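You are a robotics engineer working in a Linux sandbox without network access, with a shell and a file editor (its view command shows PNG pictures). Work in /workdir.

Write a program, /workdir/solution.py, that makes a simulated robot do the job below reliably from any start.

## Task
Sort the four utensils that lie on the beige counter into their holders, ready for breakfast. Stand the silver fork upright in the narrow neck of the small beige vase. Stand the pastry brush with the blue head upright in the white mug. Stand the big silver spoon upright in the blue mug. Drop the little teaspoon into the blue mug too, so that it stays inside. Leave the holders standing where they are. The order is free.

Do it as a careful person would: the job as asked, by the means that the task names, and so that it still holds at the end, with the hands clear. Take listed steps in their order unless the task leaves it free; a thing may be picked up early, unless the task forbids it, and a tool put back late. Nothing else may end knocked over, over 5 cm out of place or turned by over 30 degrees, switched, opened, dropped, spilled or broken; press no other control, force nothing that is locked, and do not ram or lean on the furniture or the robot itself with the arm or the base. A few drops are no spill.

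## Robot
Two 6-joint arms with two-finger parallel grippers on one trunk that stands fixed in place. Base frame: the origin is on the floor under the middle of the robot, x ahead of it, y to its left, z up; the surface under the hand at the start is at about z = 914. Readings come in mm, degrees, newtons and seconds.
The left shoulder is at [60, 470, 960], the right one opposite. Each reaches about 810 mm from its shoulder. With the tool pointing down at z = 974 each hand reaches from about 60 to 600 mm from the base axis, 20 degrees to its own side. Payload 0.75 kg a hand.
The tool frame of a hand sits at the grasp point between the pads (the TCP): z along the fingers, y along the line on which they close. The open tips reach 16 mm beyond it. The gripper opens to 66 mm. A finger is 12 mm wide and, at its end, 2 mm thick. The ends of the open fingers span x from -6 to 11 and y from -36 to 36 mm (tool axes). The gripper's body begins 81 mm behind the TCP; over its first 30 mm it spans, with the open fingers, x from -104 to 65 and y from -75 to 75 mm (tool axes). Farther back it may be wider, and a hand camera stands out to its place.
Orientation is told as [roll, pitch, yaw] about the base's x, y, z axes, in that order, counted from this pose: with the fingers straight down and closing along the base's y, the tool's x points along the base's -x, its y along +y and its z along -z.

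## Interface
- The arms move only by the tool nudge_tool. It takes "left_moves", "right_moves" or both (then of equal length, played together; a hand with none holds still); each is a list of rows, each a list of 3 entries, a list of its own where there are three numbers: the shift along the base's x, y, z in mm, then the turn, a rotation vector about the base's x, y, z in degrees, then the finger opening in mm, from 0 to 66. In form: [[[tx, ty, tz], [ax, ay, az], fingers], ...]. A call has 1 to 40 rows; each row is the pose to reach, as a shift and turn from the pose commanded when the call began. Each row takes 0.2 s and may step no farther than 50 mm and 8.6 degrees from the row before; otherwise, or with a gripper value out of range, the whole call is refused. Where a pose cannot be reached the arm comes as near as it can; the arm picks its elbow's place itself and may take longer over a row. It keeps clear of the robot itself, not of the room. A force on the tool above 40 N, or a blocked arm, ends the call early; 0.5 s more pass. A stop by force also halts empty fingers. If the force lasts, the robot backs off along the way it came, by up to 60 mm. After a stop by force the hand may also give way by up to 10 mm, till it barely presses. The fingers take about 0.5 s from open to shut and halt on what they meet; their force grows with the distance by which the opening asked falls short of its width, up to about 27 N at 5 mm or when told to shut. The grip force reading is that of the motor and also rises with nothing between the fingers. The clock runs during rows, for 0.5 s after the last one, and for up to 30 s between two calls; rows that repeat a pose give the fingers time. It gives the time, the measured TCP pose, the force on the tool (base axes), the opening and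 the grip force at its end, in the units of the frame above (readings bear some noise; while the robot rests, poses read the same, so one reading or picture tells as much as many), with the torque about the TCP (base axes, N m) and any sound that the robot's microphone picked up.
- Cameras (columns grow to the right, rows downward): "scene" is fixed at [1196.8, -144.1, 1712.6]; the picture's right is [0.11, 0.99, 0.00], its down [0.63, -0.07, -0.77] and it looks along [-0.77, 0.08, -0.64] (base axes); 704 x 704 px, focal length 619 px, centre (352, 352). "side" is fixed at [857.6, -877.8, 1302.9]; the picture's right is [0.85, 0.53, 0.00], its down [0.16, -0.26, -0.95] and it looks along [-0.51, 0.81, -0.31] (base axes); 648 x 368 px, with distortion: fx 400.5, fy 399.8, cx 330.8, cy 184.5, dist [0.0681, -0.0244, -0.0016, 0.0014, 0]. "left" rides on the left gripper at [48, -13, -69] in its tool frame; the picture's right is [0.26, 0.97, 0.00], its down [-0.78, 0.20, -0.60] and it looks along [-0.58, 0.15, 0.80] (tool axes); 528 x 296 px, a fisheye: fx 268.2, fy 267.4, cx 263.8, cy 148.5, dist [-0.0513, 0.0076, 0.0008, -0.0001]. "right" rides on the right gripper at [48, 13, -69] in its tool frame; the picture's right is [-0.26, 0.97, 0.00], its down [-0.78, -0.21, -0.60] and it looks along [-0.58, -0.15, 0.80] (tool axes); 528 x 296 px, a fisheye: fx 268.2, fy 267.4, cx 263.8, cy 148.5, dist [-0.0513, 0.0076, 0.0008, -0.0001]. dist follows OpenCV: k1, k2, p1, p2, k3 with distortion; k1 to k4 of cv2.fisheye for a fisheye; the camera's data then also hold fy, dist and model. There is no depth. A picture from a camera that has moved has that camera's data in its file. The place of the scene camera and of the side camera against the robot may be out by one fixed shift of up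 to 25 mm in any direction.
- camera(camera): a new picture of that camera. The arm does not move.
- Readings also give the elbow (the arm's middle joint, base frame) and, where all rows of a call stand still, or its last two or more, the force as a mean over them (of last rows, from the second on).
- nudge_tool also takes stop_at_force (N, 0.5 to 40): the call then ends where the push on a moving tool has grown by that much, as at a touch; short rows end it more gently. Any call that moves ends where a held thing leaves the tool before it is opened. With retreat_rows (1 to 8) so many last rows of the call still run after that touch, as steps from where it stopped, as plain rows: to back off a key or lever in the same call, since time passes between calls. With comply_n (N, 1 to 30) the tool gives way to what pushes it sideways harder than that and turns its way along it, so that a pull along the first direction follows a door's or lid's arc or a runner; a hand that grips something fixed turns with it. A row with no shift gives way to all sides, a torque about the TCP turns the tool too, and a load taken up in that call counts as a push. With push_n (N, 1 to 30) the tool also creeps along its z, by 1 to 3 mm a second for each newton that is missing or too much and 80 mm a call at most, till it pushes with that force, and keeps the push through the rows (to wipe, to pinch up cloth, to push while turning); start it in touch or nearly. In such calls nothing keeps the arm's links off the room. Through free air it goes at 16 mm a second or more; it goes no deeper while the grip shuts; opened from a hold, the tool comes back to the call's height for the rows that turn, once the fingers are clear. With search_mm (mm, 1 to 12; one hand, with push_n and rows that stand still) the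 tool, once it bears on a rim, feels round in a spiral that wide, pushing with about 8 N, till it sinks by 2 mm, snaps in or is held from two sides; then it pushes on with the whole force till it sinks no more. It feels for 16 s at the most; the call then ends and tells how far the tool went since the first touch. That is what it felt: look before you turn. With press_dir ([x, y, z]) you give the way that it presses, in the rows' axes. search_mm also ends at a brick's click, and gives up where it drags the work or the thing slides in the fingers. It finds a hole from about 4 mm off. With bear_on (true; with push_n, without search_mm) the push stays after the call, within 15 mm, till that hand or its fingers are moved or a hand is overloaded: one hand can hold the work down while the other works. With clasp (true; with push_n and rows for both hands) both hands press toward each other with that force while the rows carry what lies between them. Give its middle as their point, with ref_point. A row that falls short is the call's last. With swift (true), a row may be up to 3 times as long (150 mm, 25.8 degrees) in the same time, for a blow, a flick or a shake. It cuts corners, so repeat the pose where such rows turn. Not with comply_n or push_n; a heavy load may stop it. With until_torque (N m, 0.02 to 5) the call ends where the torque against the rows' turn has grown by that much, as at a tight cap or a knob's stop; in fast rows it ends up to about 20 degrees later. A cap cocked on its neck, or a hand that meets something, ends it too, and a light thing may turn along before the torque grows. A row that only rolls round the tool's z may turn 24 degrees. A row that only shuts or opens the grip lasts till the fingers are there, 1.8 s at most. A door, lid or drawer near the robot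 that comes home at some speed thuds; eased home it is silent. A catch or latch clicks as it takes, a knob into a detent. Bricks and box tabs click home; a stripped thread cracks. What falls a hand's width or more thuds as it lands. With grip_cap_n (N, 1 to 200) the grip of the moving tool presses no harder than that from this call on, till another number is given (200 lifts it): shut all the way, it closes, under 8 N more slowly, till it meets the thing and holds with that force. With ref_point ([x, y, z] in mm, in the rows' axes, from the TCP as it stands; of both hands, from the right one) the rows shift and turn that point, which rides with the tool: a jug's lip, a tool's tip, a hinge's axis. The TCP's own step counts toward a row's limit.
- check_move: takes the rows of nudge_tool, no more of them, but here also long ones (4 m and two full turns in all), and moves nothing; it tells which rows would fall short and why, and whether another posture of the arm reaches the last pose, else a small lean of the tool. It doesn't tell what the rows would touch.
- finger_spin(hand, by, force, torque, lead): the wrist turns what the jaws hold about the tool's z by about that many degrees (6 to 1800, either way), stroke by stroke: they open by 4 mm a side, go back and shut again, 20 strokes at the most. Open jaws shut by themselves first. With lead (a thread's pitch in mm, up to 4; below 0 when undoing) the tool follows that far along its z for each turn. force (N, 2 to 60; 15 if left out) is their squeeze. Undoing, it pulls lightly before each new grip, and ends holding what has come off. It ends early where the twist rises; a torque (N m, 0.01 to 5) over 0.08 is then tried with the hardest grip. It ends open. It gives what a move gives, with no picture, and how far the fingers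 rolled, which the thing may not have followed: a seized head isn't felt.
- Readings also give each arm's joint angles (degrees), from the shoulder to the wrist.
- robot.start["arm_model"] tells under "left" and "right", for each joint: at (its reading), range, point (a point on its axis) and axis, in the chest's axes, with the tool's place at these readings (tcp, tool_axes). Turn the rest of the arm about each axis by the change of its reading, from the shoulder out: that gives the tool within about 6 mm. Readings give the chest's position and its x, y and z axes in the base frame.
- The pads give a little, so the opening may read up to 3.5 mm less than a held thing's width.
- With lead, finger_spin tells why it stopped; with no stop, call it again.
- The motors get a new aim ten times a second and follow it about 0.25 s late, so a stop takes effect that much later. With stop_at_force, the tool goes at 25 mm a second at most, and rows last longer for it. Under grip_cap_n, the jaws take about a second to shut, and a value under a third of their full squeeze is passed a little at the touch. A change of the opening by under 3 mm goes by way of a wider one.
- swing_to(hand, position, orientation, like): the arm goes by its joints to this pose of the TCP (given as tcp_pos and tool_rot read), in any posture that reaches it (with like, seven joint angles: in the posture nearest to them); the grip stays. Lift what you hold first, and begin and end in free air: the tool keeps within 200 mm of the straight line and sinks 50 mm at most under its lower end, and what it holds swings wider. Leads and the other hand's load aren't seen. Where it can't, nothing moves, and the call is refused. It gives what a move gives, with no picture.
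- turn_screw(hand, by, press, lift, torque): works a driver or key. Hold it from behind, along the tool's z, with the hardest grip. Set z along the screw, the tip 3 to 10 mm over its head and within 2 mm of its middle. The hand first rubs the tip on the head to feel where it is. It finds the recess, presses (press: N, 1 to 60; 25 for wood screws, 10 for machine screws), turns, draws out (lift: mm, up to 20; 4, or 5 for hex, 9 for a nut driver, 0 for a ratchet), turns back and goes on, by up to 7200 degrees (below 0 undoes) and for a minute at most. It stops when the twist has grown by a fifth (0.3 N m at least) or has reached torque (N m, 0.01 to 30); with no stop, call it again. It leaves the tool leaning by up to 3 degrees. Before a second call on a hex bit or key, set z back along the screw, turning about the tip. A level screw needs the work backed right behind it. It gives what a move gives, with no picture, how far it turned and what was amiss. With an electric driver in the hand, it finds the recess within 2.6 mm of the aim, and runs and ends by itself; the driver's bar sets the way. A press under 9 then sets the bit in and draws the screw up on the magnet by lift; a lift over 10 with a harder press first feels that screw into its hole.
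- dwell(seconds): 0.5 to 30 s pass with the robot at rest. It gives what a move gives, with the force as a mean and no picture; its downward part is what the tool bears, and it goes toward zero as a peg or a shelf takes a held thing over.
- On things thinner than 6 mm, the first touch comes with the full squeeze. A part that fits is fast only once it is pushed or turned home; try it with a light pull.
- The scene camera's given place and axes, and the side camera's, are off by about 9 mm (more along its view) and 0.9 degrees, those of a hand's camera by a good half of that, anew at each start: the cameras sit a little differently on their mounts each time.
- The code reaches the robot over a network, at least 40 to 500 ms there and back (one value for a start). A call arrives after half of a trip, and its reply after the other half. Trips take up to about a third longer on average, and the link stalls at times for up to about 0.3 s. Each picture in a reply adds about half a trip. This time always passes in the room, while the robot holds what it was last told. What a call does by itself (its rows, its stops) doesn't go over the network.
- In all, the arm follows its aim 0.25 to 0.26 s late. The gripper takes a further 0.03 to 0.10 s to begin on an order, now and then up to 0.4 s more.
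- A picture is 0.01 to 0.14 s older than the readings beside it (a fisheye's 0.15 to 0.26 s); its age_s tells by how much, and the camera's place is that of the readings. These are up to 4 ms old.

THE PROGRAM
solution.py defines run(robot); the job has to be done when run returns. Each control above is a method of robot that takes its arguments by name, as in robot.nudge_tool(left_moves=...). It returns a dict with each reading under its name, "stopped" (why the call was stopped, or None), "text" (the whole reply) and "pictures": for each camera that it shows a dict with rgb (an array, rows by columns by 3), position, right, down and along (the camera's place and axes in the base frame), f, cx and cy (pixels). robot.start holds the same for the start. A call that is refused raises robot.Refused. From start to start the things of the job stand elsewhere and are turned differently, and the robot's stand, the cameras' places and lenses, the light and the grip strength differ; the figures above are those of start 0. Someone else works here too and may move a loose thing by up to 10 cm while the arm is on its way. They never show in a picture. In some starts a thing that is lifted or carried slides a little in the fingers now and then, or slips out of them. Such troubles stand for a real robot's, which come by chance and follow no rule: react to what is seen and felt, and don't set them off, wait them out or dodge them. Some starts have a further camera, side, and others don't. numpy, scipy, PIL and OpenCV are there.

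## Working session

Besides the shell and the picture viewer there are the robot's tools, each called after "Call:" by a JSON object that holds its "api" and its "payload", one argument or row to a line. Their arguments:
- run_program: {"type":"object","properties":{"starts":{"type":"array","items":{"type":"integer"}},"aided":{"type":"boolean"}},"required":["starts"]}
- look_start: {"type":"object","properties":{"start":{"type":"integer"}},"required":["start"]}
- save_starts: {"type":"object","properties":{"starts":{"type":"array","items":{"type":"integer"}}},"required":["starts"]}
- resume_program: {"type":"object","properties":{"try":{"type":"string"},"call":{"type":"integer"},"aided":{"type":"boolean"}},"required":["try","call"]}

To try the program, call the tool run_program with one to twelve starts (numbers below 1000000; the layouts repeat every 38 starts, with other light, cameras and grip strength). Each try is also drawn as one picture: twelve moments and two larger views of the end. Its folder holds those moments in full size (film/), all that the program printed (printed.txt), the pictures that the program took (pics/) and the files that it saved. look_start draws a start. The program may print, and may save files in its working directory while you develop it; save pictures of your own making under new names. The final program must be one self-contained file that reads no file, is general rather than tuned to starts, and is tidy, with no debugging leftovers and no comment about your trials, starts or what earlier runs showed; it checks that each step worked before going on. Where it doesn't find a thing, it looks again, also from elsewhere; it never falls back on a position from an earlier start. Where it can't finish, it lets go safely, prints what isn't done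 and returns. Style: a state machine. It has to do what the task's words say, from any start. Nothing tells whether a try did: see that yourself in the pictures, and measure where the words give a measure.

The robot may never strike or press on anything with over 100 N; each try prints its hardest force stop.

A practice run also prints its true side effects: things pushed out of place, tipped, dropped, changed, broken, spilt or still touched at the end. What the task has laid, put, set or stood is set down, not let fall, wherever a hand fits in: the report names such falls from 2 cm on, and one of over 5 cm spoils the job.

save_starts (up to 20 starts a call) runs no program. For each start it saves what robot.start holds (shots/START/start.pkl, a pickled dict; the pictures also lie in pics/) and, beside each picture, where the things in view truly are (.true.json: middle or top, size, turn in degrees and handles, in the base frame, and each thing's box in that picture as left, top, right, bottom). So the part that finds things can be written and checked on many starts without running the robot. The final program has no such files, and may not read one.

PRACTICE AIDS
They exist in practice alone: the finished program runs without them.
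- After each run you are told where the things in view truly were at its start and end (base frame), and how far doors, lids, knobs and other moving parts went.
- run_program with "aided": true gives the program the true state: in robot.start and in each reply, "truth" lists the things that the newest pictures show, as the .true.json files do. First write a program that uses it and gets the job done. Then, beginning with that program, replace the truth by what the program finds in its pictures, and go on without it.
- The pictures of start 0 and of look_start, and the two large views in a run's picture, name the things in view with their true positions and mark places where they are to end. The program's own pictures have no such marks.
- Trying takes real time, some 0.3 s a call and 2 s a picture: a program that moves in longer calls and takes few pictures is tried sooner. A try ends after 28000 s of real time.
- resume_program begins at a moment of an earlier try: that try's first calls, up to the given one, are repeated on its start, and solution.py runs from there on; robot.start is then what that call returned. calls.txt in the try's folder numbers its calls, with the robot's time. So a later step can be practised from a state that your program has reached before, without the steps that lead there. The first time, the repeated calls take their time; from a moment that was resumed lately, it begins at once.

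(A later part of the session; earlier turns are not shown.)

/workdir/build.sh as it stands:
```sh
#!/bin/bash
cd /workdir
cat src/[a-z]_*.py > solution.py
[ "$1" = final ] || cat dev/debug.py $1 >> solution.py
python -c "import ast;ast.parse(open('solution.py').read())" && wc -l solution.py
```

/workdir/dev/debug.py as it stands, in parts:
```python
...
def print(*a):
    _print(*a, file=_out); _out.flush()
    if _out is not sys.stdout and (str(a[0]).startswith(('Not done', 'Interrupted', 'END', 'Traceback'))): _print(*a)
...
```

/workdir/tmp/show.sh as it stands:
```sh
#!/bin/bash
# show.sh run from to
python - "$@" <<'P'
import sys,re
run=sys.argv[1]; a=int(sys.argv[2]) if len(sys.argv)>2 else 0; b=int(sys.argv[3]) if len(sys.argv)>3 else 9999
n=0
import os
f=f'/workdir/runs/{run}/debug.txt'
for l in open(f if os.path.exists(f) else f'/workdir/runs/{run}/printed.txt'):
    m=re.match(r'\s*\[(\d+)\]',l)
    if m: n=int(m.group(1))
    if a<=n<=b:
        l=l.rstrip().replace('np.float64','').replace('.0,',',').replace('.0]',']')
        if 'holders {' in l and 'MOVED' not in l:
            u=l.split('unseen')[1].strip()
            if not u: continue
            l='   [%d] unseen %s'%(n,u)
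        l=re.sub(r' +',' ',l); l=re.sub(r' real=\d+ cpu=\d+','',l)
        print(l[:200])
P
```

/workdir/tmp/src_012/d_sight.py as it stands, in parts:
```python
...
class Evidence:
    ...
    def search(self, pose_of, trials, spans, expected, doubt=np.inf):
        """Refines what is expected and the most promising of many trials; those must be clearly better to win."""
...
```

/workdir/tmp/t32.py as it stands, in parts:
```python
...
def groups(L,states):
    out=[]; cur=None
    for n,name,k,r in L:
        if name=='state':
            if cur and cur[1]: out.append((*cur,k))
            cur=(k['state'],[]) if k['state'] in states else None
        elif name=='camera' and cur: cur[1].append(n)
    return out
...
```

```bash
cd /workdir; cat > tmp/t40.py <<'P'
import re,glob,sys
for f in sorted(glob.glob('runs/0*/debug.txt')):
    if f<'runs/007': continue
    L=open(f).read().split('\n')
    for i,l in enumerate(L):
        m=re.search(r'RELEASE (\w+) (\w+) \[(.*)\]',l)
        if not m or m.group(1) not in sys.argv[1:]: continue
        name=m.group(1)
        err=re.search(r'err \[(.*?)\]',L[i-1]); z=re.search(r'reach \w \[(.*?)\]',L[i-1])
        held=[x for x in L[:i] if ' held q' in x and 'vs truth' in x][-1:]
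        after=[x for x in L[i:] if f'standing {name}' in x and 'vs truth' in x]
        if not held or not after or not err: continue
        h=re.search(r'dc \[(.*?)\] z \[(.*?)\]/\[(.*?)\] tilt (\S+) yaw (\S+) \((.*?)\)',held[0])
        t=[re.search(r'tilt (\S+) yaw (\S+)',a).groups() for a in (after[0],after[-1])]
        lean=[abs(90-float(a[0])) for a in t]
        print(f[5:-10].ljust(13),name,m.group(2)[0],' '.join(m.group(3).split()[:3]).ljust(12),'z',z.group(1).split()[2].ljust(6),'errz',err.group(1).split()[2].rjust(5),'dc',' '.join(x.rjust(5) for x in h.group(1).split()),'tilt',h.group(4),'yaw',h.group(5).rjust(6),'->',lean,t[0][1],'***' if max(lean)>26 else '')
P
python tmp/t40.py brush; python tmp/t40.py spoon
```

```text
007_start0    brush r 260. 7. 0.   z 1046.7 errz  -0.5 dc    0.   5.9  -1.8 tilt 96 yaw  -93.0 -> [9.0, 9.0] -99.0 
007_start11   brush r 190. 7. 0.   z 1030.  errz  -0.4 dc   -3.    1.  -1.1 tilt 97 yaw -171.0 -> [8.0, 8.0] -168.0 
007_start12   brush r 290. 7. 0.   z 1037.  errz   3.9 dc   4.1   7.9   2.9 tilt 97 yaw  -75.0 -> [9.0, 9.0] -71.0 
007_start13   brush r 300. 7. 0.   z 1040.7 errz   0.7 dc  -0.9   0.2  -0.2 tilt 97 yaw  -65.0 -> [22.0, 22.0] -61.0 
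007_start14   brush r 320. 7. 180. z 1055.3 errz   0.1 dc  -5.8  -0.3  -1.2 tilt 83 yaw  -40.0 -> [9.0, 9.0] -42.0 
007_start16   brush r 270. 7. 0.   z 1043.9 errz  -1.2 dc   1.3  -8.9  -1.6 tilt 99 yaw  -75.0 -> [26.0, 26.0] -89.0 
007_start19   brush r 270. 7. 0.   z 1044.3 errz  -0.8 dc  -1.8  -0.1  -2.5 tilt 96 yaw  -96.0 -> [10.0, 10.0] -89.0 
007_start4    brush r 170. 7. 0.   z 1030.  errz  -2.1 dc   5.2   6.9   -1. tilt 97 yaw  169.0 -> [18.0, 18.0] 168.0 
007_start45   brush l 70. 7. 0.    z 1046.3 errz   0.8 dc  -1.7  -7.6  -0.5 tilt 96 yaw   68.0 -> [7.0, 7.0] 67.0 
007_start46   brush r 150. 7. 0.   z 1038.1 errz  -0.5 dc  -6.8   0.5  -1.8 tilt 97 yaw  148.0 -> [9.0, 9.0] 149.0 
007_start47   brush r 260. 7. 0.   z 1045.7 errz   0.6 dc   4.8  -9.8  -0.6 tilt 97 yaw  -96.0 -> [9.0, 9.0] -93.0 
008_start76   brush r 250. 7. 0.   z 1051.2 errz   1.6 dc  -1.4   7.5   0.4 tilt 97 yaw -110.0 -> [7.0, 7.0] -112.0 
008_start77   brush r 120. 7. 180. z 1049.  errz   1.3 dc   0.1  -1.7  -0.5 tilt 82 yaw  118.0 -> [10.0, 10.0] 120.0 
008_start78   brush r 80. 7. 180.  z 1051.8 errz   1.9 dc   1.5   1.9  -0.2 tilt 84 yaw   81.0 -> [6.0, 6.0] 79.0 
008_start79   brush r 90. 7. 0.    z 1060.6 errz  -0.1 dc   3.9   3.5   1.9 tilt 92 yaw   92.0 -> [3.0, 3.0] 87.0 
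008_start81   brush r 160. 7. 0.   z 1046.7 errz   1.6 dc  -1.2   2.3   0.1 tilt 96 yaw  161.0 -> [13.0, 13.0] 157.0 
008_start83   brush l 70. 7. 0.    z 1051.3 errz   1.2 dc  -1.7  -5.7  -0.6 tilt 97 yaw   70.0 -> [10.0, 10.0] 62.0 
008_start86   brush r 270. 7. 0.   z 1051.8 errz  -1.7 dc   -1.   0.7  -3.1 tilt 96 yaw  -98.0 -> [9.0, 9.0] -89.0 
008_start87   brush r 190. 7. 0.   z 1030.  errz   0.9 dc  -1.7   0.4  -0.7 tilt 96 yaw -175.0 -> [10.0, 10.0] -167.0 
008_start89   brush r 300. 7. 0.   z 1046.2 errz  -1.4 dc  -1.4   -1.  -2.5 tilt 97 yaw  -59.0 -> [9.0, 9.0] -65.0 
008_start91   brush r 280. 7. 0.   z 1043.  errz  -0.2 dc  -2.4   0.4  -1.5 tilt 97 yaw  -81.0 -> [9.0, 9.0] -78.0 
008_start93   brush r 90. 7. 180.  z 1049.8 errz  -0.4 dc   0.7   0.4  -2.2 tilt 83 yaw  100.0 -> [8.0, 8.0] 93.0 
009_start115  brush r 120. 7. 180. z 1056.  errz  -0.7 dc   1.2  -0.6  -2.8 tilt 83 yaw  117.0 -> [7.0, 7.0] 117.0 
009_start118  brush r 170. 7. 0.   z 1030.  errz  -2.6 dc   5.8   7.3  -0.5 tilt 97 yaw  171.0 -> [10.0, 10.0] 171.0 
009_start122  brush r 170. 7. 0.   z 1036.3 errz   1.2 dc  -5.9   1.7  -1.6 tilt 96 yaw  168.0 -> [9.0, 9.0] 173.0 
009_start123  brush r 260. 7. 0.   z 1043.1 errz    1. dc    4.  -8.9  -0.3 tilt 97 yaw  -98.0 -> [9.0, 9.0] -97.0 
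009_start126  brush r 290. 7. 0.   z 1044.9 errz  -0.9 dc   4.2   6.7  -2.9 tilt 97 yaw  -68.0 -> [9.0, 9.0] -63.0 
009_start128  brush r 320. 7. 180. z 1057.6 errz    0. dc  -6.2   0.3  -1.9 tilt 83 yaw  -40.0 -> [10.0, 10.0] -39.0 
009_start130  brush r 270. 7. 0.   z 1045.3 errz  -0.9 dc  -0.4  -6.9  -2.3 tilt 97 yaw  -87.0 -> [9.0, 9.0] -86.0 
009_start132  brush r 120. 7. 180. z 1053.  errz    2. dc   1.5   0.5   0.4 tilt 83 yaw  111.0 -> [8.0, 8.0] 126.0 
009_start133  brush r 270. 7. 0.   z 1045.3 errz  -0.1 dc  -2.6   1.7  -1.7 tilt 97 yaw  -84.0 -> [15.0, 15.0] -85.0 
009_start78   brush r 100. 7. 168. z 1054.2 errz  -0.6 dc   1.3    1.   -2. tilt 83 yaw   97.0 -> [11.0, 11.0] 96.0 
009_start79   brush r 110. 7. 180. z 1041.4 errz   0.1 dc   2.7   3.5  -0.6 tilt 82 yaw  105.0 -> [35.0, 35.0] 104.0 ***
009_start82   brush r 290. 7. 0.   z 1043.5 errz  -2.6 dc  -4.3  -3.2  -4.5 tilt 99 yaw  -60.0 -> [9.0, 9.0] -64.0 
011_start153  brush r 120. 7. 180. z 1059.1 errz   0.3 dc  -0.1  -1.5   -1. tilt 83 yaw  117.0 -> [10.0, 10.0] 119.0 
011_start155  brush r 110. 7. 180. z 1047.6 errz  -0.1 dc    4.   4.1   -2. tilt 84 yaw   93.0 -> [7.0, 7.0] 94.0 
011_start157  brush r 330. 7. 180. z 1047.3 errz   0.4 dc  -3.6   2.1  -1.2 tilt 82 yaw  -28.0 -> [8.0, 8.0] -34.0 
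011_start158  brush r 290. 7. 0.   z 1042.5 errz  -0.1 dc  -2.3   0.4   -2. tilt 97 yaw  -72.0 -> [9.0, 9.0] -72.0 
011_start159  brush l 140. 7. 0.   z 1037.9 errz   1.5 dc  -0.8  -6.6   0.8 tilt 97 yaw  141.0 -> [8.0, 8.0] 140.0 
011_start162  brush r 270. 7. 0.   z 1047.9 errz  -1.3 dc  -0.9   1.8  -2.9 tilt 96 yaw -115.0 -> [7.0, 7.0] -93.0 
011_start163  brush r 190. 7. 0.   z 1030.  errz  -1.2 dc  -1.2   1.6  -0.1 tilt 96 yaw -170.0 -> [8.0, 8.0] -172.0 
011_start165  brush r 300. 7. 0.   z 1036.5 errz   1.5 dc  -1.5   1.4   -0. tilt 97 yaw  -63.0 -> [11.0, 11.0] -59.0 
011_start167  brush r 280. 7. 0.   z 1038.2 errz   0.5 dc  -0.3   -0.  -0.4 tilt 98 yaw  -77.0 -> [33.0, 33.0] -77.0 ***
011_start169  brush r 280. 7. 0.   z 1053.  errz   -0. dc  -2.8   2.5  -3.7 tilt 97 yaw  -72.0 -> [6.0, 6.0] -71.0 
011_start78   brush r 100. 7. 168. z 1053.1 errz   0.5 dc   1.3   0.5  -1.3 tilt 84 yaw  101.0 -> [10.0, 10.0] 96.0 
011_start79   brush r 110. 7. 180. z 1041.7 errz   3.9 dc   2.4   3.8   2.7 tilt 82 yaw  118.0 -> [10.0, 10.0] 107.0 
012_start190  brush r 250. 7. 0.   z 1050.8 errz   0.1 dc    0.   3.8  -1.1 tilt 97 yaw -115.0 -> [10.0, 10.0] -111.0 
012_start194  brush r 170. 7. 0.   z 1030.  errz   0.2 dc   6.5   7.9  -1.7 tilt 97 yaw  171.0 -> [8.0, 8.0] 173.0 
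012_start198  brush r 150. 7. 0.   z 1036.2 errz   0.9 dc  -4.6   0.7  -1.9 tilt 96 yaw  149.0 -> [6.0, 6.0] 157.0 
012_start20   brush r 280. 7. 0.   z 1045.1 errz   3.7 dc  -0.5   2.9   1.6 tilt 96 yaw  -60.0 -> [5.0, 5.0] -78.0 
012_start202  brush r 290. 7. 0.   z 1041.8 errz   0.8 dc   4.1   8.4  -0.4 tilt 97 yaw  -75.0 -> [9.0, 9.0] -69.0 
012_start21   brush r 170. 7. 0.   z 1045.2 errz  -2.2 dc  -0.9  -5.1 -10.2 tilt 97 yaw -162.0 -> [33.0, 33.0] -86.0 ***
012_start22   brush r 100. 7. 180. z 1057.1 errz  -1.5 dc   4.1   1.7  -3.2 tilt 83 yaw   97.0 -> [6.0, 6.0] 84.0 
012_start23   brush r 180. 7. 0.   z 1040.6 errz   1.5 dc   2.7   3.2  -0.2 tilt 96 yaw  178.0 -> [9.0, 9.0] -178.0 
012_start24   brush r 160. 7. 0.   z 1044.6 errz   1.2 dc  -3.1  -0.9   0.1 tilt 96 yaw  158.0 -> [10.0, 10.0] 163.0 
012_start25   brush r 200. 7. 0.   z 1039.6 errz   0.6 dc  -1.9   6.3   0.1 tilt 97 yaw -163.0 -> [9.0, 9.0] -160.0 
012_start26   brush l 146. 7. 180. z 1042.1 errz  -0.2 dc  -1.1  -2.6  -0.9 tilt 83 yaw  143.0 -> [10.0, 10.0] 143.0 
012_start27   brush r 180. 7. 0.   z 1044.  errz   0.2 dc   6.3  -1.1   -1. tilt 97 yaw  178.0 -> [6.0, 6.0] 178.0 
007_start0    spoon r 190. 9. 270. z 1046.5 errz   3.3 dc  -0.6   3.5   1.7 tilt 87 yaw   31.0 -> [22.0, 22.0] 85.0 
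007_start11   spoon l 250. 9. 180. z 1046.8 errz   4.8 dc   1.5   0.1   3.1 tilt 82 yaw  115.0 -> [7.0, 7.0] 79.0 
007_start12   spoon l 70. 9. 0.    z 1055.2 errz   -1. dc   2.9   8.1  -7.4 tilt 100 yaw -121.0 -> [14.0, 14.0] -115.0 
007_start13   spoon r 300. 9. 90.  z 1054.9 errz    0. dc  -1.8    2.  -6.1 tilt 89 yaw  114.0 -> [35.0, 33.0] 49.0 ***
007_start14   spoon l 190. 9. 0.   z 1048.  errz   1.6 dc  -4.3   1.5   1.7 tilt 99 yaw   12.0 -> [11.0, 11.0] 13.0 
007_start16   spoon l 100. 9. 0.   z 1044.5 errz   4.5 dc  -0.1   -7.   4.4 tilt 96 yaw  -62.0 -> [34.0, 33.0] 90.0 ***
007_start19   spoon l 180. 9. 270. z 1061.8 errz  -1.2 dc   0.6   1.9  -9.8 tilt 88 yaw    5.0 -> [35.0, 17.0] 47.0 ***
007_start4    spoon l 170. 9. 270. z 1051.5 errz  -0.1 dc   5.9   8.1  -1.4 tilt 89 yaw   -5.0 -> [35.0, 8.0] 36.0 ***
007_start45   spoon l 170. 9. 270. z 1053.7 errz  -1.3 dc  -1.2  -7.5  -2.6 tilt 88 yaw    2.0 -> [34.0, 29.0] 53.0 ***
007_start46   spoon l 340. 9. 90.  z 1049.1 errz   2.5 dc  -6.5   0.5   1.8 tilt 90 yaw  155.0 -> [34.0, 27.0] 114.0 ***
007_start47   spoon l 260. 9. 180. z 1047.9 errz   2.8 dc   6.3  -9.8   2.8 tilt 80 yaw   83.0 -> [35.0, 32.0] 76.0 ***
008_start76   spoon r 80. 14. 0.   z 1047.6 errz   0.4 dc  -0.5   3.2  -1.7 tilt 103 yaw -102.0 -> [13.0, 13.0] -103.0 
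008_start77   spoon l 110. 14. 0.  z 1056.2 errz   1.1 dc  -0.3  -1.5   0.1 tilt 103 yaw  -71.0 -> [19.0, 8.0] -71.0 
008_start78   spoon r 210. 9. 180. z 1048.7 errz  -0.5 dc    1.   0.4  -1.7 tilt 79 yaw   27.0 -> [35.0, 20.0] 33.0 ***
008_start79   spoon l 70. 14. 0.   z 1042.7 errz    1. dc   0.5  -0.5   4.3 tilt 105 yaw -115.0 -> [17.0, 34.0] -115.0 ***
008_start81   spoon l 90. 14. 0.   z 1051.1 errz   0.8 dc   -2.   2.1    0. tilt 103 yaw  -91.0 -> [17.0, 16.0] -90.0 
008_start82   spoon l 100. 14. 0.  z 1057.6 errz  -1.5 dc  -5.1  -4.3  -3.5 tilt 103 yaw  -82.0 -> [14.0, 14.0] -81.0 
008_start83   spoon l 90. 14. 0.   z 1046.4 errz   1.1 dc    0.  -5.1   0.4 tilt 105 yaw  -97.0 -> [16.0, 16.0] -92.0 
008_start86   spoon l 100. 14. 0.  z 1046.9 errz   0.3 dc   1.4  -1.4  -0.8 tilt 103 yaw  -79.0 -> [16.0, 16.0] -77.0 
008_start87   spoon l 90. 14. 0.   z 1037.1 errz    1. dc  -6.4   6.6  -3.2 tilt 104 yaw  -97.0 -> [18.0, 15.0] -96.0 
008_start89   spoon r 30. 14. 0.   z 1052.7 errz  -0.9 dc  -3.3   1.8  -2.3 tilt 103 yaw -152.0 -> [14.0, 14.0] -149.0 
008_start91   spoon l 170. 14. 0.  z 1048.7 errz  -0.6 dc  -8.5   4.5  11.2 tilt 104 yaw   -7.0 -> [12.0, 12.0] -9.0 
008_start93   spoon l 80. 14. 0.   z 1047.6 errz   0.7 dc  -1.3   -2.   0.6 tilt 103 yaw  -99.0 -> [16.0, 15.0] -98.0 
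009_start115  spoon l 110. 14. 0.  z 1055.9 errz   0.6 dc  -0.8   4.9 -16.6 tilt 104 yaw  -70.0 -> [16.0, 16.0] -71.0 
009_start118  spoon l 100. 14. 0.  z 1050.8 errz   1.3 dc   3.3   6.9   0.6 tilt 103 yaw  -80.0 -> [15.0, 15.0] -83.0 
009_start122  spoon l 270. 14. 0.  z 1056.6 errz  -1.5 dc  -8.2  -9.3  -0.8 tilt 99 yaw   88.0 -> [18.0, 18.0] 84.0 
009_start123  spoon l 90. 14. 0.   z 1046.1 errz   1.6 dc   6.2  -7.7    1. tilt 104 yaw  -91.0 -> [17.0, 17.0] -89.0 
009_start126  spoon l 70. 14. 0.   z 1039.7 errz   0.9 dc   3.8   11.  -1.7 tilt 103 yaw -113.0 -> [18.0, 18.0] -112.0 
009_start128  spoon l 200. 14. 0.  z 1046.  errz   2.5 dc   -6.   2.7   1.3 tilt 103 yaw   21.0 -> [15.0, 15.0] 20.0 
009_start130  spoon l 80. 14. 12.  z 1053.3 errz  -2.1 dc   9.7   7.8 -14.6 tilt 104 yaw -102.0 -> [15.0, 13.0] -90.0 
009_start132  spoon l 210. 14. 0.  z 1047.3 errz   0.8 dc   2.9  -3.1  -4.2 tilt 103 yaw   30.0 -> [15.0, 15.0] 38.0 
009_start133  spoon l 90. 14. 0.   z 1051.6 errz  -2.3 dc  -1.8   1.9  -3.4 tilt 105 yaw  -86.0 -> [15.0, 15.0] -93.0 
009_start78   spoon l 80. 14. 0.   z 1049.7 errz  -0.7 dc   3.6   9.1   4.4 tilt 104 yaw -101.0 -> [17.0, 17.0] -100.0 
009_start79   spoon l 70. 14. 0.   z 1058.5 errz  -2.6 dc   4.3   0.4   1.8 tilt 109 yaw -118.0 -> [18.0, 76.0] -95.0 ***
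009_start82   spoon l 100. 14. 0.  z 1051.3 errz  -0.4 dc   -5.  -3.3  -1.1 tilt 103 yaw  -69.0 -> [17.0, 17.0] -77.0 
011_start153  spoon l 110. 14. 0.  z 1055.2 errz   0.6 dc  -0.3  -2.1  -0.7 tilt 102 yaw  -62.0 -> [13.0, 13.0] -68.0 
011_start155  spoon l 180. 14. 0.  z 1044.8 errz   0.8 dc    3.   1.4  -0.4 tilt 104 yaw    0.0 -> [16.0, 16.0] 0.0 
011_start157  spoon l 90. 14. 0.   z 1051.2 errz  -1.7 dc  -0.8   1.8   -3. tilt 103 yaw  -92.0 -> [15.0, 15.0] -88.0 
011_start158  spoon l 100. 14. 0.  z 1057.  errz   0.7 dc  -5.4  -5.3  -0.3 tilt 101 yaw  -72.0 -> [14.0, 14.0] -73.0 
011_start159  spoon l 90. 14. 0.   z 1047.8 errz   1.7 dc  -0.9   0.9   0.9 tilt 103 yaw  -91.0 -> [17.0, 16.0] -90.0 
011_start162  spoon l 100. 14. 0.  z 1044.9 errz   2.8 dc   1.6  -1.4   1.2 tilt 104 yaw  -80.0 -> [16.0, 16.0] -82.0 
011_start163  spoon l 100. 14. 0.  z 1057.  errz   0.9 dc  -4.9   -5.  -0.7 tilt 104 yaw  -82.0 -> [18.0, 18.0] -75.0 
011_start165  spoon r 210. 14. 0.  z 1052.8 errz  -1.9 dc   -3.   0.2  -2.7 tilt 104 yaw   32.0 -> [16.0, 16.0] 31.0 
011_start167  spoon l 180. 14. 0.  z 1038.9 errz   2.4 dc  -9.9   2.4  -3.7 tilt 103 yaw    0.0 -> [15.0, 15.0] -2.0 
011_start169  spoon l 70. 14. 0.   z 1045.3 errz   3.3 dc    1.   6.9   8.1 tilt 103 yaw -104.0 -> [16.0, 16.0] -109.0 
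011_start78   spoon l 80. 14. 0.   z 1046.9 errz   1.2 dc   3.5   9.1   -3. tilt 102 yaw -105.0 -> [16.0, 16.0] -102.0 
011_start79   spoon l 340. 14. 0.  z 1041.8 errz   8.6 dc  -1.3  -3.5   7.4 tilt 100 yaw  147.0 -> [10.0, 10.0] 167.0 
012_start190  spoon r 80. 14. -12. z 1046.1 errz   0.8 dc  -6.2   6.9   0.3 tilt 104 yaw -108.0 -> [18.0, 18.0] -108.0 
012_start194  spoon l 100. 14. 0.  z 1051.7 errz  -0.1 dc   2.3    6.  -0.9 tilt 103 yaw  -82.0 -> [15.0, 14.0] -83.0 
012_start198  spoon l 90. 14. 0.   z 1050.3 errz   0.9 dc  -7.5   0.2   0.5 tilt 104 yaw  -92.0 -> [16.0, 16.0] -90.0 
012_start20   spoon l 80. 14. 0.   z 1053.5 errz  -1.2 dc    1.   1.5  -2.2 tilt 104 yaw -101.0 -> [18.0, 18.0] -106.0 
012_start202  spoon l 70. 14. 0.   z 1051.1 errz  -0.3 dc  -0.3   7.4  -4.2 tilt 104 yaw -109.0 -> [16.0, 16.0] -107.0 
012_start21   spoon l 100. 14. 0.  z 1052.6 errz  -0.2 dc  -1.9   0.3  -1.3 tilt 103 yaw  -82.0 -> [17.0, 17.0] -88.0 
012_start22   spoon r 210. 14. 0.  z 1050.9 errz  -0.7 dc    2.   8.2   0.8 tilt 103 yaw   26.0 -> [16.0, 16.0] 31.0 
012_start23   spoon l 80. 14. 0.   z 1040.  errz   0.2 dc    1.   2.4   -0. tilt 104 yaw  -96.0 -> [16.0, 16.0] -99.0 
012_start24   spoon r 20. 14. 0.   z 1042.5 errz   2.9 dc   -3.  -0.3   1.9 tilt 103 yaw -159.0 -> [14.0, 14.0] -163.0 
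012_start25   spoon l 70. 14. 0.   z 1047.1 errz   2.1 dc  -5.1   1.7   1.8 tilt 104 yaw -113.0 -> [16.0, 16.0] -109.0 
012_start26   spoon r 170. 14. 0.  z 1055.2 errz    0. dc -16.7   1.5   -4. tilt 103 yaw  -12.0 -> [16.0, 33.0] -5.0 ***
012_start27   spoon l 110. 14. 0.  z 1048.  errz   0.5 dc   5.5   -3.  -0.6 tilt 103 yaw  -69.0 -> [16.0, 16.0] -70.0 
```

```bash
cd /workdir; bash tmp/show.sh 012_start25 134 190 | grep -v "calib ties" | tail -52
```

```text
 [141] reach l [455. 467. 959.4] err [ 0.6 -1.2 1.1] 0.3 F [1, 1.6, 5.7] w 46.0
 [143] lying q=0.72 | vs truth dc [-9. 8.1 0.1] z [915.1 927.1]/[914, 928] tilt 0 yaw -73.0 (0,108)
 [144] reach l [456.1 466.3 945.2] err [ 0. 0.1 -0.5] 0.3 F [2.8, 0.9, 4.9] w 26.1
 [146] reach l [455.4 466.2 931.4] err [ 0.3 0.8 -0.9] 0.7 F [-7.4, -1, 6.9] w 26.1
 [147] grip l 0 -> 7.1/33.1 F [-2.8, 0.3, 6.6] z 930.5
 [148] reach l [455.4 466.2 961.4] err [-0.4 1.3 -3.2] 0.5 F [0.5, -0.2, -9.6] w 7.1
 [149] reach l [ 442.9 466.3 1011.4] err [0.5 0.6 0.4] 0.3 F [2, -0.4, -8] w 7.1
[149] t=390 ROUTE teaspoon left [ 0. 15. 0. 0.]
[149] t=390 CARRY teaspoon left [270. 13. 270. 1.]
 [151] glide l vias 2 to [-86. -5. 100. 74. 88. -82.] err [ 0.2 0.2 -0.7]
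[151] t=404 WATCH teaspoon left [270. 13. 270. 1.]
 [152] glide r vias 0 to [ 40. 11. 98. 108. 73. 32.] err [ 0.6 0.9 -2. ]
[152] t=409 AIM teaspoon left [270. 13. 270. 1.]
 [154] held q=0.51 seen=1.9 foot moved [ 4.6 1.5 -0.1] tcp-in-utensil [112.8 3.8 17.2] w=7.1 | vs truth dc [-3.8 3.5 -2.1] z [1071.2 1206.7]/[1070, 1213] tilt 92 yaw 78.0 (75,-94)
 [155] reach l [ 272.3 149.5 1141.3] err [-0.4 -1.2 0.6] 0.5 F [0.5, -14.3, 1.6] w 7.1
[155] t=414 LOWER teaspoon left [270. 13. 270. 1.]
 [156] reach l [ 272.3 149.5 1126.3] err [0.5 1.2 0.7] 0.2 F [-1.2, -2.1, 6.1] w 7.1
 [158] held q=0.50 seen=1.6 foot moved [-0.1 3.2 -0.3] tcp-in-utensil [113. 2.3 15.1] w=7.1 | vs truth dc [-5.4 5.4 -1.7] z [1017.4 1153.2]/[1016, 1159] tilt 93 yaw 66.0 (75,-106)
 [159] reach l [ 275.2 148.8 1124.3] err [-0.2 -0.1 -2.1] 0.4 F [-1.3, 12.9, -4.3] w 7.1
 [160] reach l [ 275.2 146.5 1096.3] err [ 0.9 -0.5 1.1] 0.3 F [-0.3, -1.9, 5.4] w 7.1
 [161] reach l [ 275.2 141.2 1060.3] err [-1. 0. 0.7] 0.3 F [0.4, 0.1, 4.2] w 7.1
 [163] held q=0.42 seen=0.5 foot moved [ 5.6 -0.1 -1.3] tcp-in-utensil [117.4 7.8 13.8] w=7.1 | vs truth dc [-5.5 2.7 -7.3] z [ 945.5 1082.1]/[950, 1093] tilt 93 yaw 68.0 (76,-95)
 [164] reach l [ 274.1 141.2 1142. ] err [-1. -0.3 -1.9] 0.5 F [1.7, 0.5, -8.4] w 7.1
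[164] t=431 AIM teaspoon left [270. 13. 270. 1.]
 [166] held q=0.47 seen=1.9 foot moved [-0.8 0.1 1.5] tcp-in-utensil [117.2 9.3 13.9] w=7.1 | vs truth dc [-5.3 2.3 -7.4] z [1024.8 1160.6]/[1029, 1172] tilt 92 yaw 71.0 (75,-96)
 [167] reach l [ 276.6 153.6 1147. ] err [ 1. -0.1 0.4] 0.6 F [-0.9, -15.3, 1.7] w 7.1
[167] t=436 LOWER teaspoon left [270. 13. 270. 1.]
 [168] reach l [ 276.6 153.6 1132. ] err [ 1.2 -0.4 1.9] 0.2 F [1.5, 0.6, 4.9] w 7.1
 [170] held q=0.54 seen=1.5 foot moved [-5.2 3.7 -1.3] tcp-in-utensil [112.1 6.5 15.7] w=7.1 | vs truth dc [-5.4 4.6 -1.4] z [1023.8 1159.4]/[1022, 1165] tilt 92 yaw 64.0 (75,-101)
 [171] reach l [ 273.6 150.8 1124.4] err [-1.5 0.3 -0.4] 0.3 F [1.3, 10, -2.9] w 7.1
 [172] reach l [ 273.6 148.5 1096.4] err [ 0.1 1. -0.3] 0.3 F [-0.6, -1.9, 5.9] w 7.1
 [173] reach l [ 273.6 143.2 1060.4] err [1.2 1. 0.1] 0.3 F [0, -0.7, 5.3] w 7.1
 [175] held q=0.43 seen=0.7 foot moved [-2. -0.4 -3.6] tcp-in-utensil [108.8 5.8 15.5] w=7.1 | vs truth dc [-5.8 3.3 0.6] z [ 953.2 1090.1]/[950, 1092] tilt 93 yaw 51.0 (77,-95)
 [176] reach l [ 275.3 143.4 1042.2] err [-0.1 -0.6 -0.7] 0.4 F [-1.6, -1.4, 5] w 7.1
 [178] reach l [ 275.5 140.7 1030. ] err [ 0.1 -0.2 -0.1] 0.6 F [0.4, 6.1, 2.1] w 7.1
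[178] t=453 RELEASE teaspoon left [270. 13. 270. 1.]
 [180] grip l 13 -> 12.6/0.0 F [0.8, 4.6, -2] z 1030.3
 [181] grip l 46 -> 46.0/0.0 F [0.6, 0.5, -2.8] z 1030.6
 [182] reach l [ 225.9 141.3 1048.4] err [-1.5 -0. 0.7] 0.5 F [1.5, -1.1, -8.2] w 46.0
[182] t=460 VERIFY teaspoon left [270. 13. 270. 1.]
 [185] standing teaspoon [270. 13. 270.] q=0.50 seen=1.3 lean 22 az 80 | vs truth dc [-4.5 47.5 -6. ] z [ 919.2 1049.6]/[919, 1062] tilt 94 yaw 43.0 (69,90)
[185] t=460 CHOOSE teaspoon left [ 82.8 21.6 116.9]
[185] t=460 REVIEW None left None
 [186] glide l vias 1 to [ 0. -19. 91. 0. 108. 0.] err [ 0.4 -0.4 -0.5]
 [187] glide r vias 0 to [ 0. -19. 91. 0. 108. 0.] err [ 0.2 -0. -1.9]
 [190] standing fork [219.4 23.4 3.1] q=0.50 seen=0.5 lean 24 az -138 | vs truth dc [-0.3 7.6 -0.3] z [ 918.3 1097.3]/[912, 1104] tilt 109 yaw -143.0 (71,-141)
 [190] standing brush [203.3 10.2 -3.1] q=0.68 seen=0.6 lean 9 az -160 | vs truth dc [-1.5 8.8 -1.3] z [ 920. 1123.4]/[920, 1126] tilt 99 yaw -160.0 (81,-160)
 [190] standing spoon [67.8 13.3 0. ] q=0.56 seen=0.6 lean 10 az 70 | vs truth dc [-5. 0.6 0.2] z [ 920. 1107.1]/[920, 1107] tilt 106 yaw -108.0 (77,70)
 [190] standing teaspoon [ 82.8 21.6 116.9] q=0.41 seen=0.4 lean 39 az -126 | vs truth dc [ -8.2 23.7 -16. ] z [ 919.9 1028.5]/[919, 1062] tilt 94 yaw 43.0 (55,-126)
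[190] t=476 CHOOSE None left None
[190] t=476 REPORT None left None
END mem=374
```

```bash
cd /workdir; bash tmp/show.sh 012_start190 120 159 | grep -v "calib ties"
```

```text
 [120] grip l 46 -> 45.8/0.0 F [-16, 10.1, -5.1] z 1236.0
 [121] reach l [ 477. 98.1 1209.4] err [-1.5 0.4 0.4] 0.4 F [-6.3, 0.9, 2.2] w 45.8
 [122] glide l vias 0 to [ 0. -19. 91. 0. 108. 0.] err [ 0.8 1.8 -1.4]
[122] t=352 ROUTE spoon right [ 0. 14. 0. 0.]
[122] t=352 CARRY spoon right [80. 14. 0. 0.]
 [123] glide r vias 0 to [ 47. 33. 33. 30. 66. -33.] err [-1.3 1.7 -0.2]
[123] t=358 WATCH spoon right [80. 14. 0. 0.]
 [124] glide l vias 0 to [-46. -12. 91. -13. 67. 10.] err [-1.9 0.3 -2.7]
[124] t=362 AIM spoon right [80. 14. 0. 0.]
 [126] held q=0.65 seen=1.2 foot moved [ 0.6 1. -1.8] tcp-in-utensil [128.8 -0.7 5.8] w=6.5 | vs truth dc [-2.1 5.8 -0.6] z [1061.4 1248. ]/[1061, 1250] tilt 103 yaw -105.0 (76,80)
 [127] reach r [ 417. 54.8 1158.3] err [ 1.4 -1.3 -0.1] 0.2 F [-23.7, -20.3, -9.1] w 6.5
[127] t=368 LOWER spoon right [80. 14. 0. 0.]
 [128] reach r [ 417. 54.8 1143.3] err [-0.2 0.4 -2. ] 0.3 F [26.6, 25, 12.1] w 6.3
 [130] held q=0.61 seen=0.8 foot moved [-1.4 2.3 -0.5] tcp-in-utensil [127.3 1.9 6.8] w=6.3 | vs truth dc [-3.8 6. 0.7] z [1015.5 1202.6]/[1013, 1203] tilt 102 yaw -109.0 (77,81)
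 [131] reach r [ 419.9 55.7 1139.6] err [-0.2 -1.1 1.5] 0.4 F [-13.5, -11.3, -0.8] w 6.3
 [133] reach r [ 420.3 57.9 1111.6] err [-0.8 0.6 -0.8] 0.2 F [17.3, 14.4, 3.5] w 6.1
 [134] reach r [ 420.7 60.2 1075.6] err [-0.4 0.1 -0.1] 0.3 F [23.9, 21.8, 5.3] w 6.1
 [136] held q=0.38 seen=0.4 foot moved [-1.5 1. 2.7] tcp-in-utensil [126.6 4.1 7.3] w=6.1 | vs truth dc [-6.4 6.7 1.6] z [ 950.1 1137.8]/[947, 1138] tilt 103 yaw -110.0 (78,80)
 [137] reach r [ 420.3 60.3 1156.5] err [ 0.7 -0.7 1.5] 0.3 F [-12.2, -11, -1.2] w 6.1
[137] t=387 AIM spoon right [ 80. 14. -12. 0.]
 [139] held q=0.51 seen=0.8 foot moved [-0.2 1.1 -0. ] tcp-in-utensil [126.4 4.5 7.7] w=6.1 | vs truth dc [-7.1 6. 1.4] z [1032.8 1220.6]/[1030, 1220] tilt 103 yaw -110.0 (78,80)
 [140] reach r [ 420. 51.8 1155.7] err [ 0.4 -1.5 -1.8] 0.6 F [24.4, 23.4, 13.8] w 6.1
[140] t=393 LOWER spoon right [ 80. 14. -12. 0.]
 [141] reach r [ 420. 51.8 1140.7] err [-0.2 0.2 0.3] 0.1 F [24.3, 22.6, 12.3] w 6.1
 [143] held q=0.58 seen=0.9 foot moved [-2.1 1.4 -0.8] tcp-in-utensil [124.1 5.2 8.1] w=6.1 | vs truth dc [-6.4 7.7 3.5] z [1018.4 1205.2]/[1014, 1202] tilt 104 yaw -109.0 (76,80)
 [145] reach r [ 420.5 51.4 1136.5] err [-0. 0.7 -0.8] 0.4 F [-21.2, -21.7, -7.9] w 6.1
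 [146] reach r [ 420.9 53.6 1108.5] err [ 0.6 1.9 -1.6] 0.4 F [23.6, 22, 8.2] w 6.1
 [147] reach r [ 421.5 57.1 1072.5] err [-0.1 -1.3 1. ] 0.4 F [20.3, 17.5, 4.5] w 6.1
 [149] held q=0.27 seen=0.4 foot moved [ 3.1 -1.6 2.6] tcp-in-utensil [127.9 4.8 8. ] w=6.1 | vs truth dc [-6.2 6.9 0.3] z [ 946.9 1134.2]/[946, 1135] tilt 104 yaw -108.0 (77,83)
 [150] reach r [ 418.9 57.3 1059.9] err [ 0.2 -0.4 -0.6] 0.3 F [19.4, 18, 3] w 6.1
 [152] reach r [ 420.3 58.7 1046.1] err [-1.5 -0.9 0.8] 0.8 F [-2.4, -2.1, 4.6] w 6.1
[152] t=414 RELEASE spoon right [ 80. 14. -12. 0.]
 [154] grip r 12 -> 12.2/0.1 F [1.9, 2.7, -0.7] z 1047.1
 [155] grip r 46 -> 46.1/0.1 F [1.7, 2, -0.2] z 1047.1
 [156] reach r [ 417.6 11.4 1076. ] err [ 1.3 -0.3 -1.8] 0.2 F [16.6, 16.9, 3.2] w 46.1
[156] t=422 VERIFY spoon right [ 80. 14. -12. 0.]
 [159] standing spoon [ 80. 14. -12.] q=0.55 seen=1.7 lean 13 az 76 | vs truth dc [-1.6 1.9 -0.8] z [ 919.9 1105.3]/[920, 1105] tilt 108 yaw -108.0 (74,78)
[159] t=422 CHOOSE spoon right [78.5 16.6 8. ]
 plan teaspoon Pick(cost=(2.73118622626587), hand='left', option=array([103., 20., 0., 0.]))
[159] t=422 APPROACH teaspoon left [103. 20. 0. 0.]
```

```bash
cd /workdir; ./build.sh final; cp solution.py tmp/final_013.py; grep -n "truth\|open(\|pickle\|debug" solution.py; grep -n "#" solution.py | grep -v "^[0-9]*:# ---\|# ---- "
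```

```text
1889 solution.py
19:# Lengths are in mm and angles in degrees, in the robot's base frame.
499:# The robot as balls (x, y, z, radius) in the tool's axes; a finger's y counts from its pad.
1213:# Each joint sags by its load and sticks by its friction: (per metre of lever, fixed), in degrees.
1217:SHOULDER_STIFFNESS = 1.9e5  # N mm per radian
1411:FAMILIAR = 0.72  # a thing that is where it was expected need only be this part as clear
1412:LEEWAY = 5.0  # a plan is kept while it oversteps its margins by less than this
```

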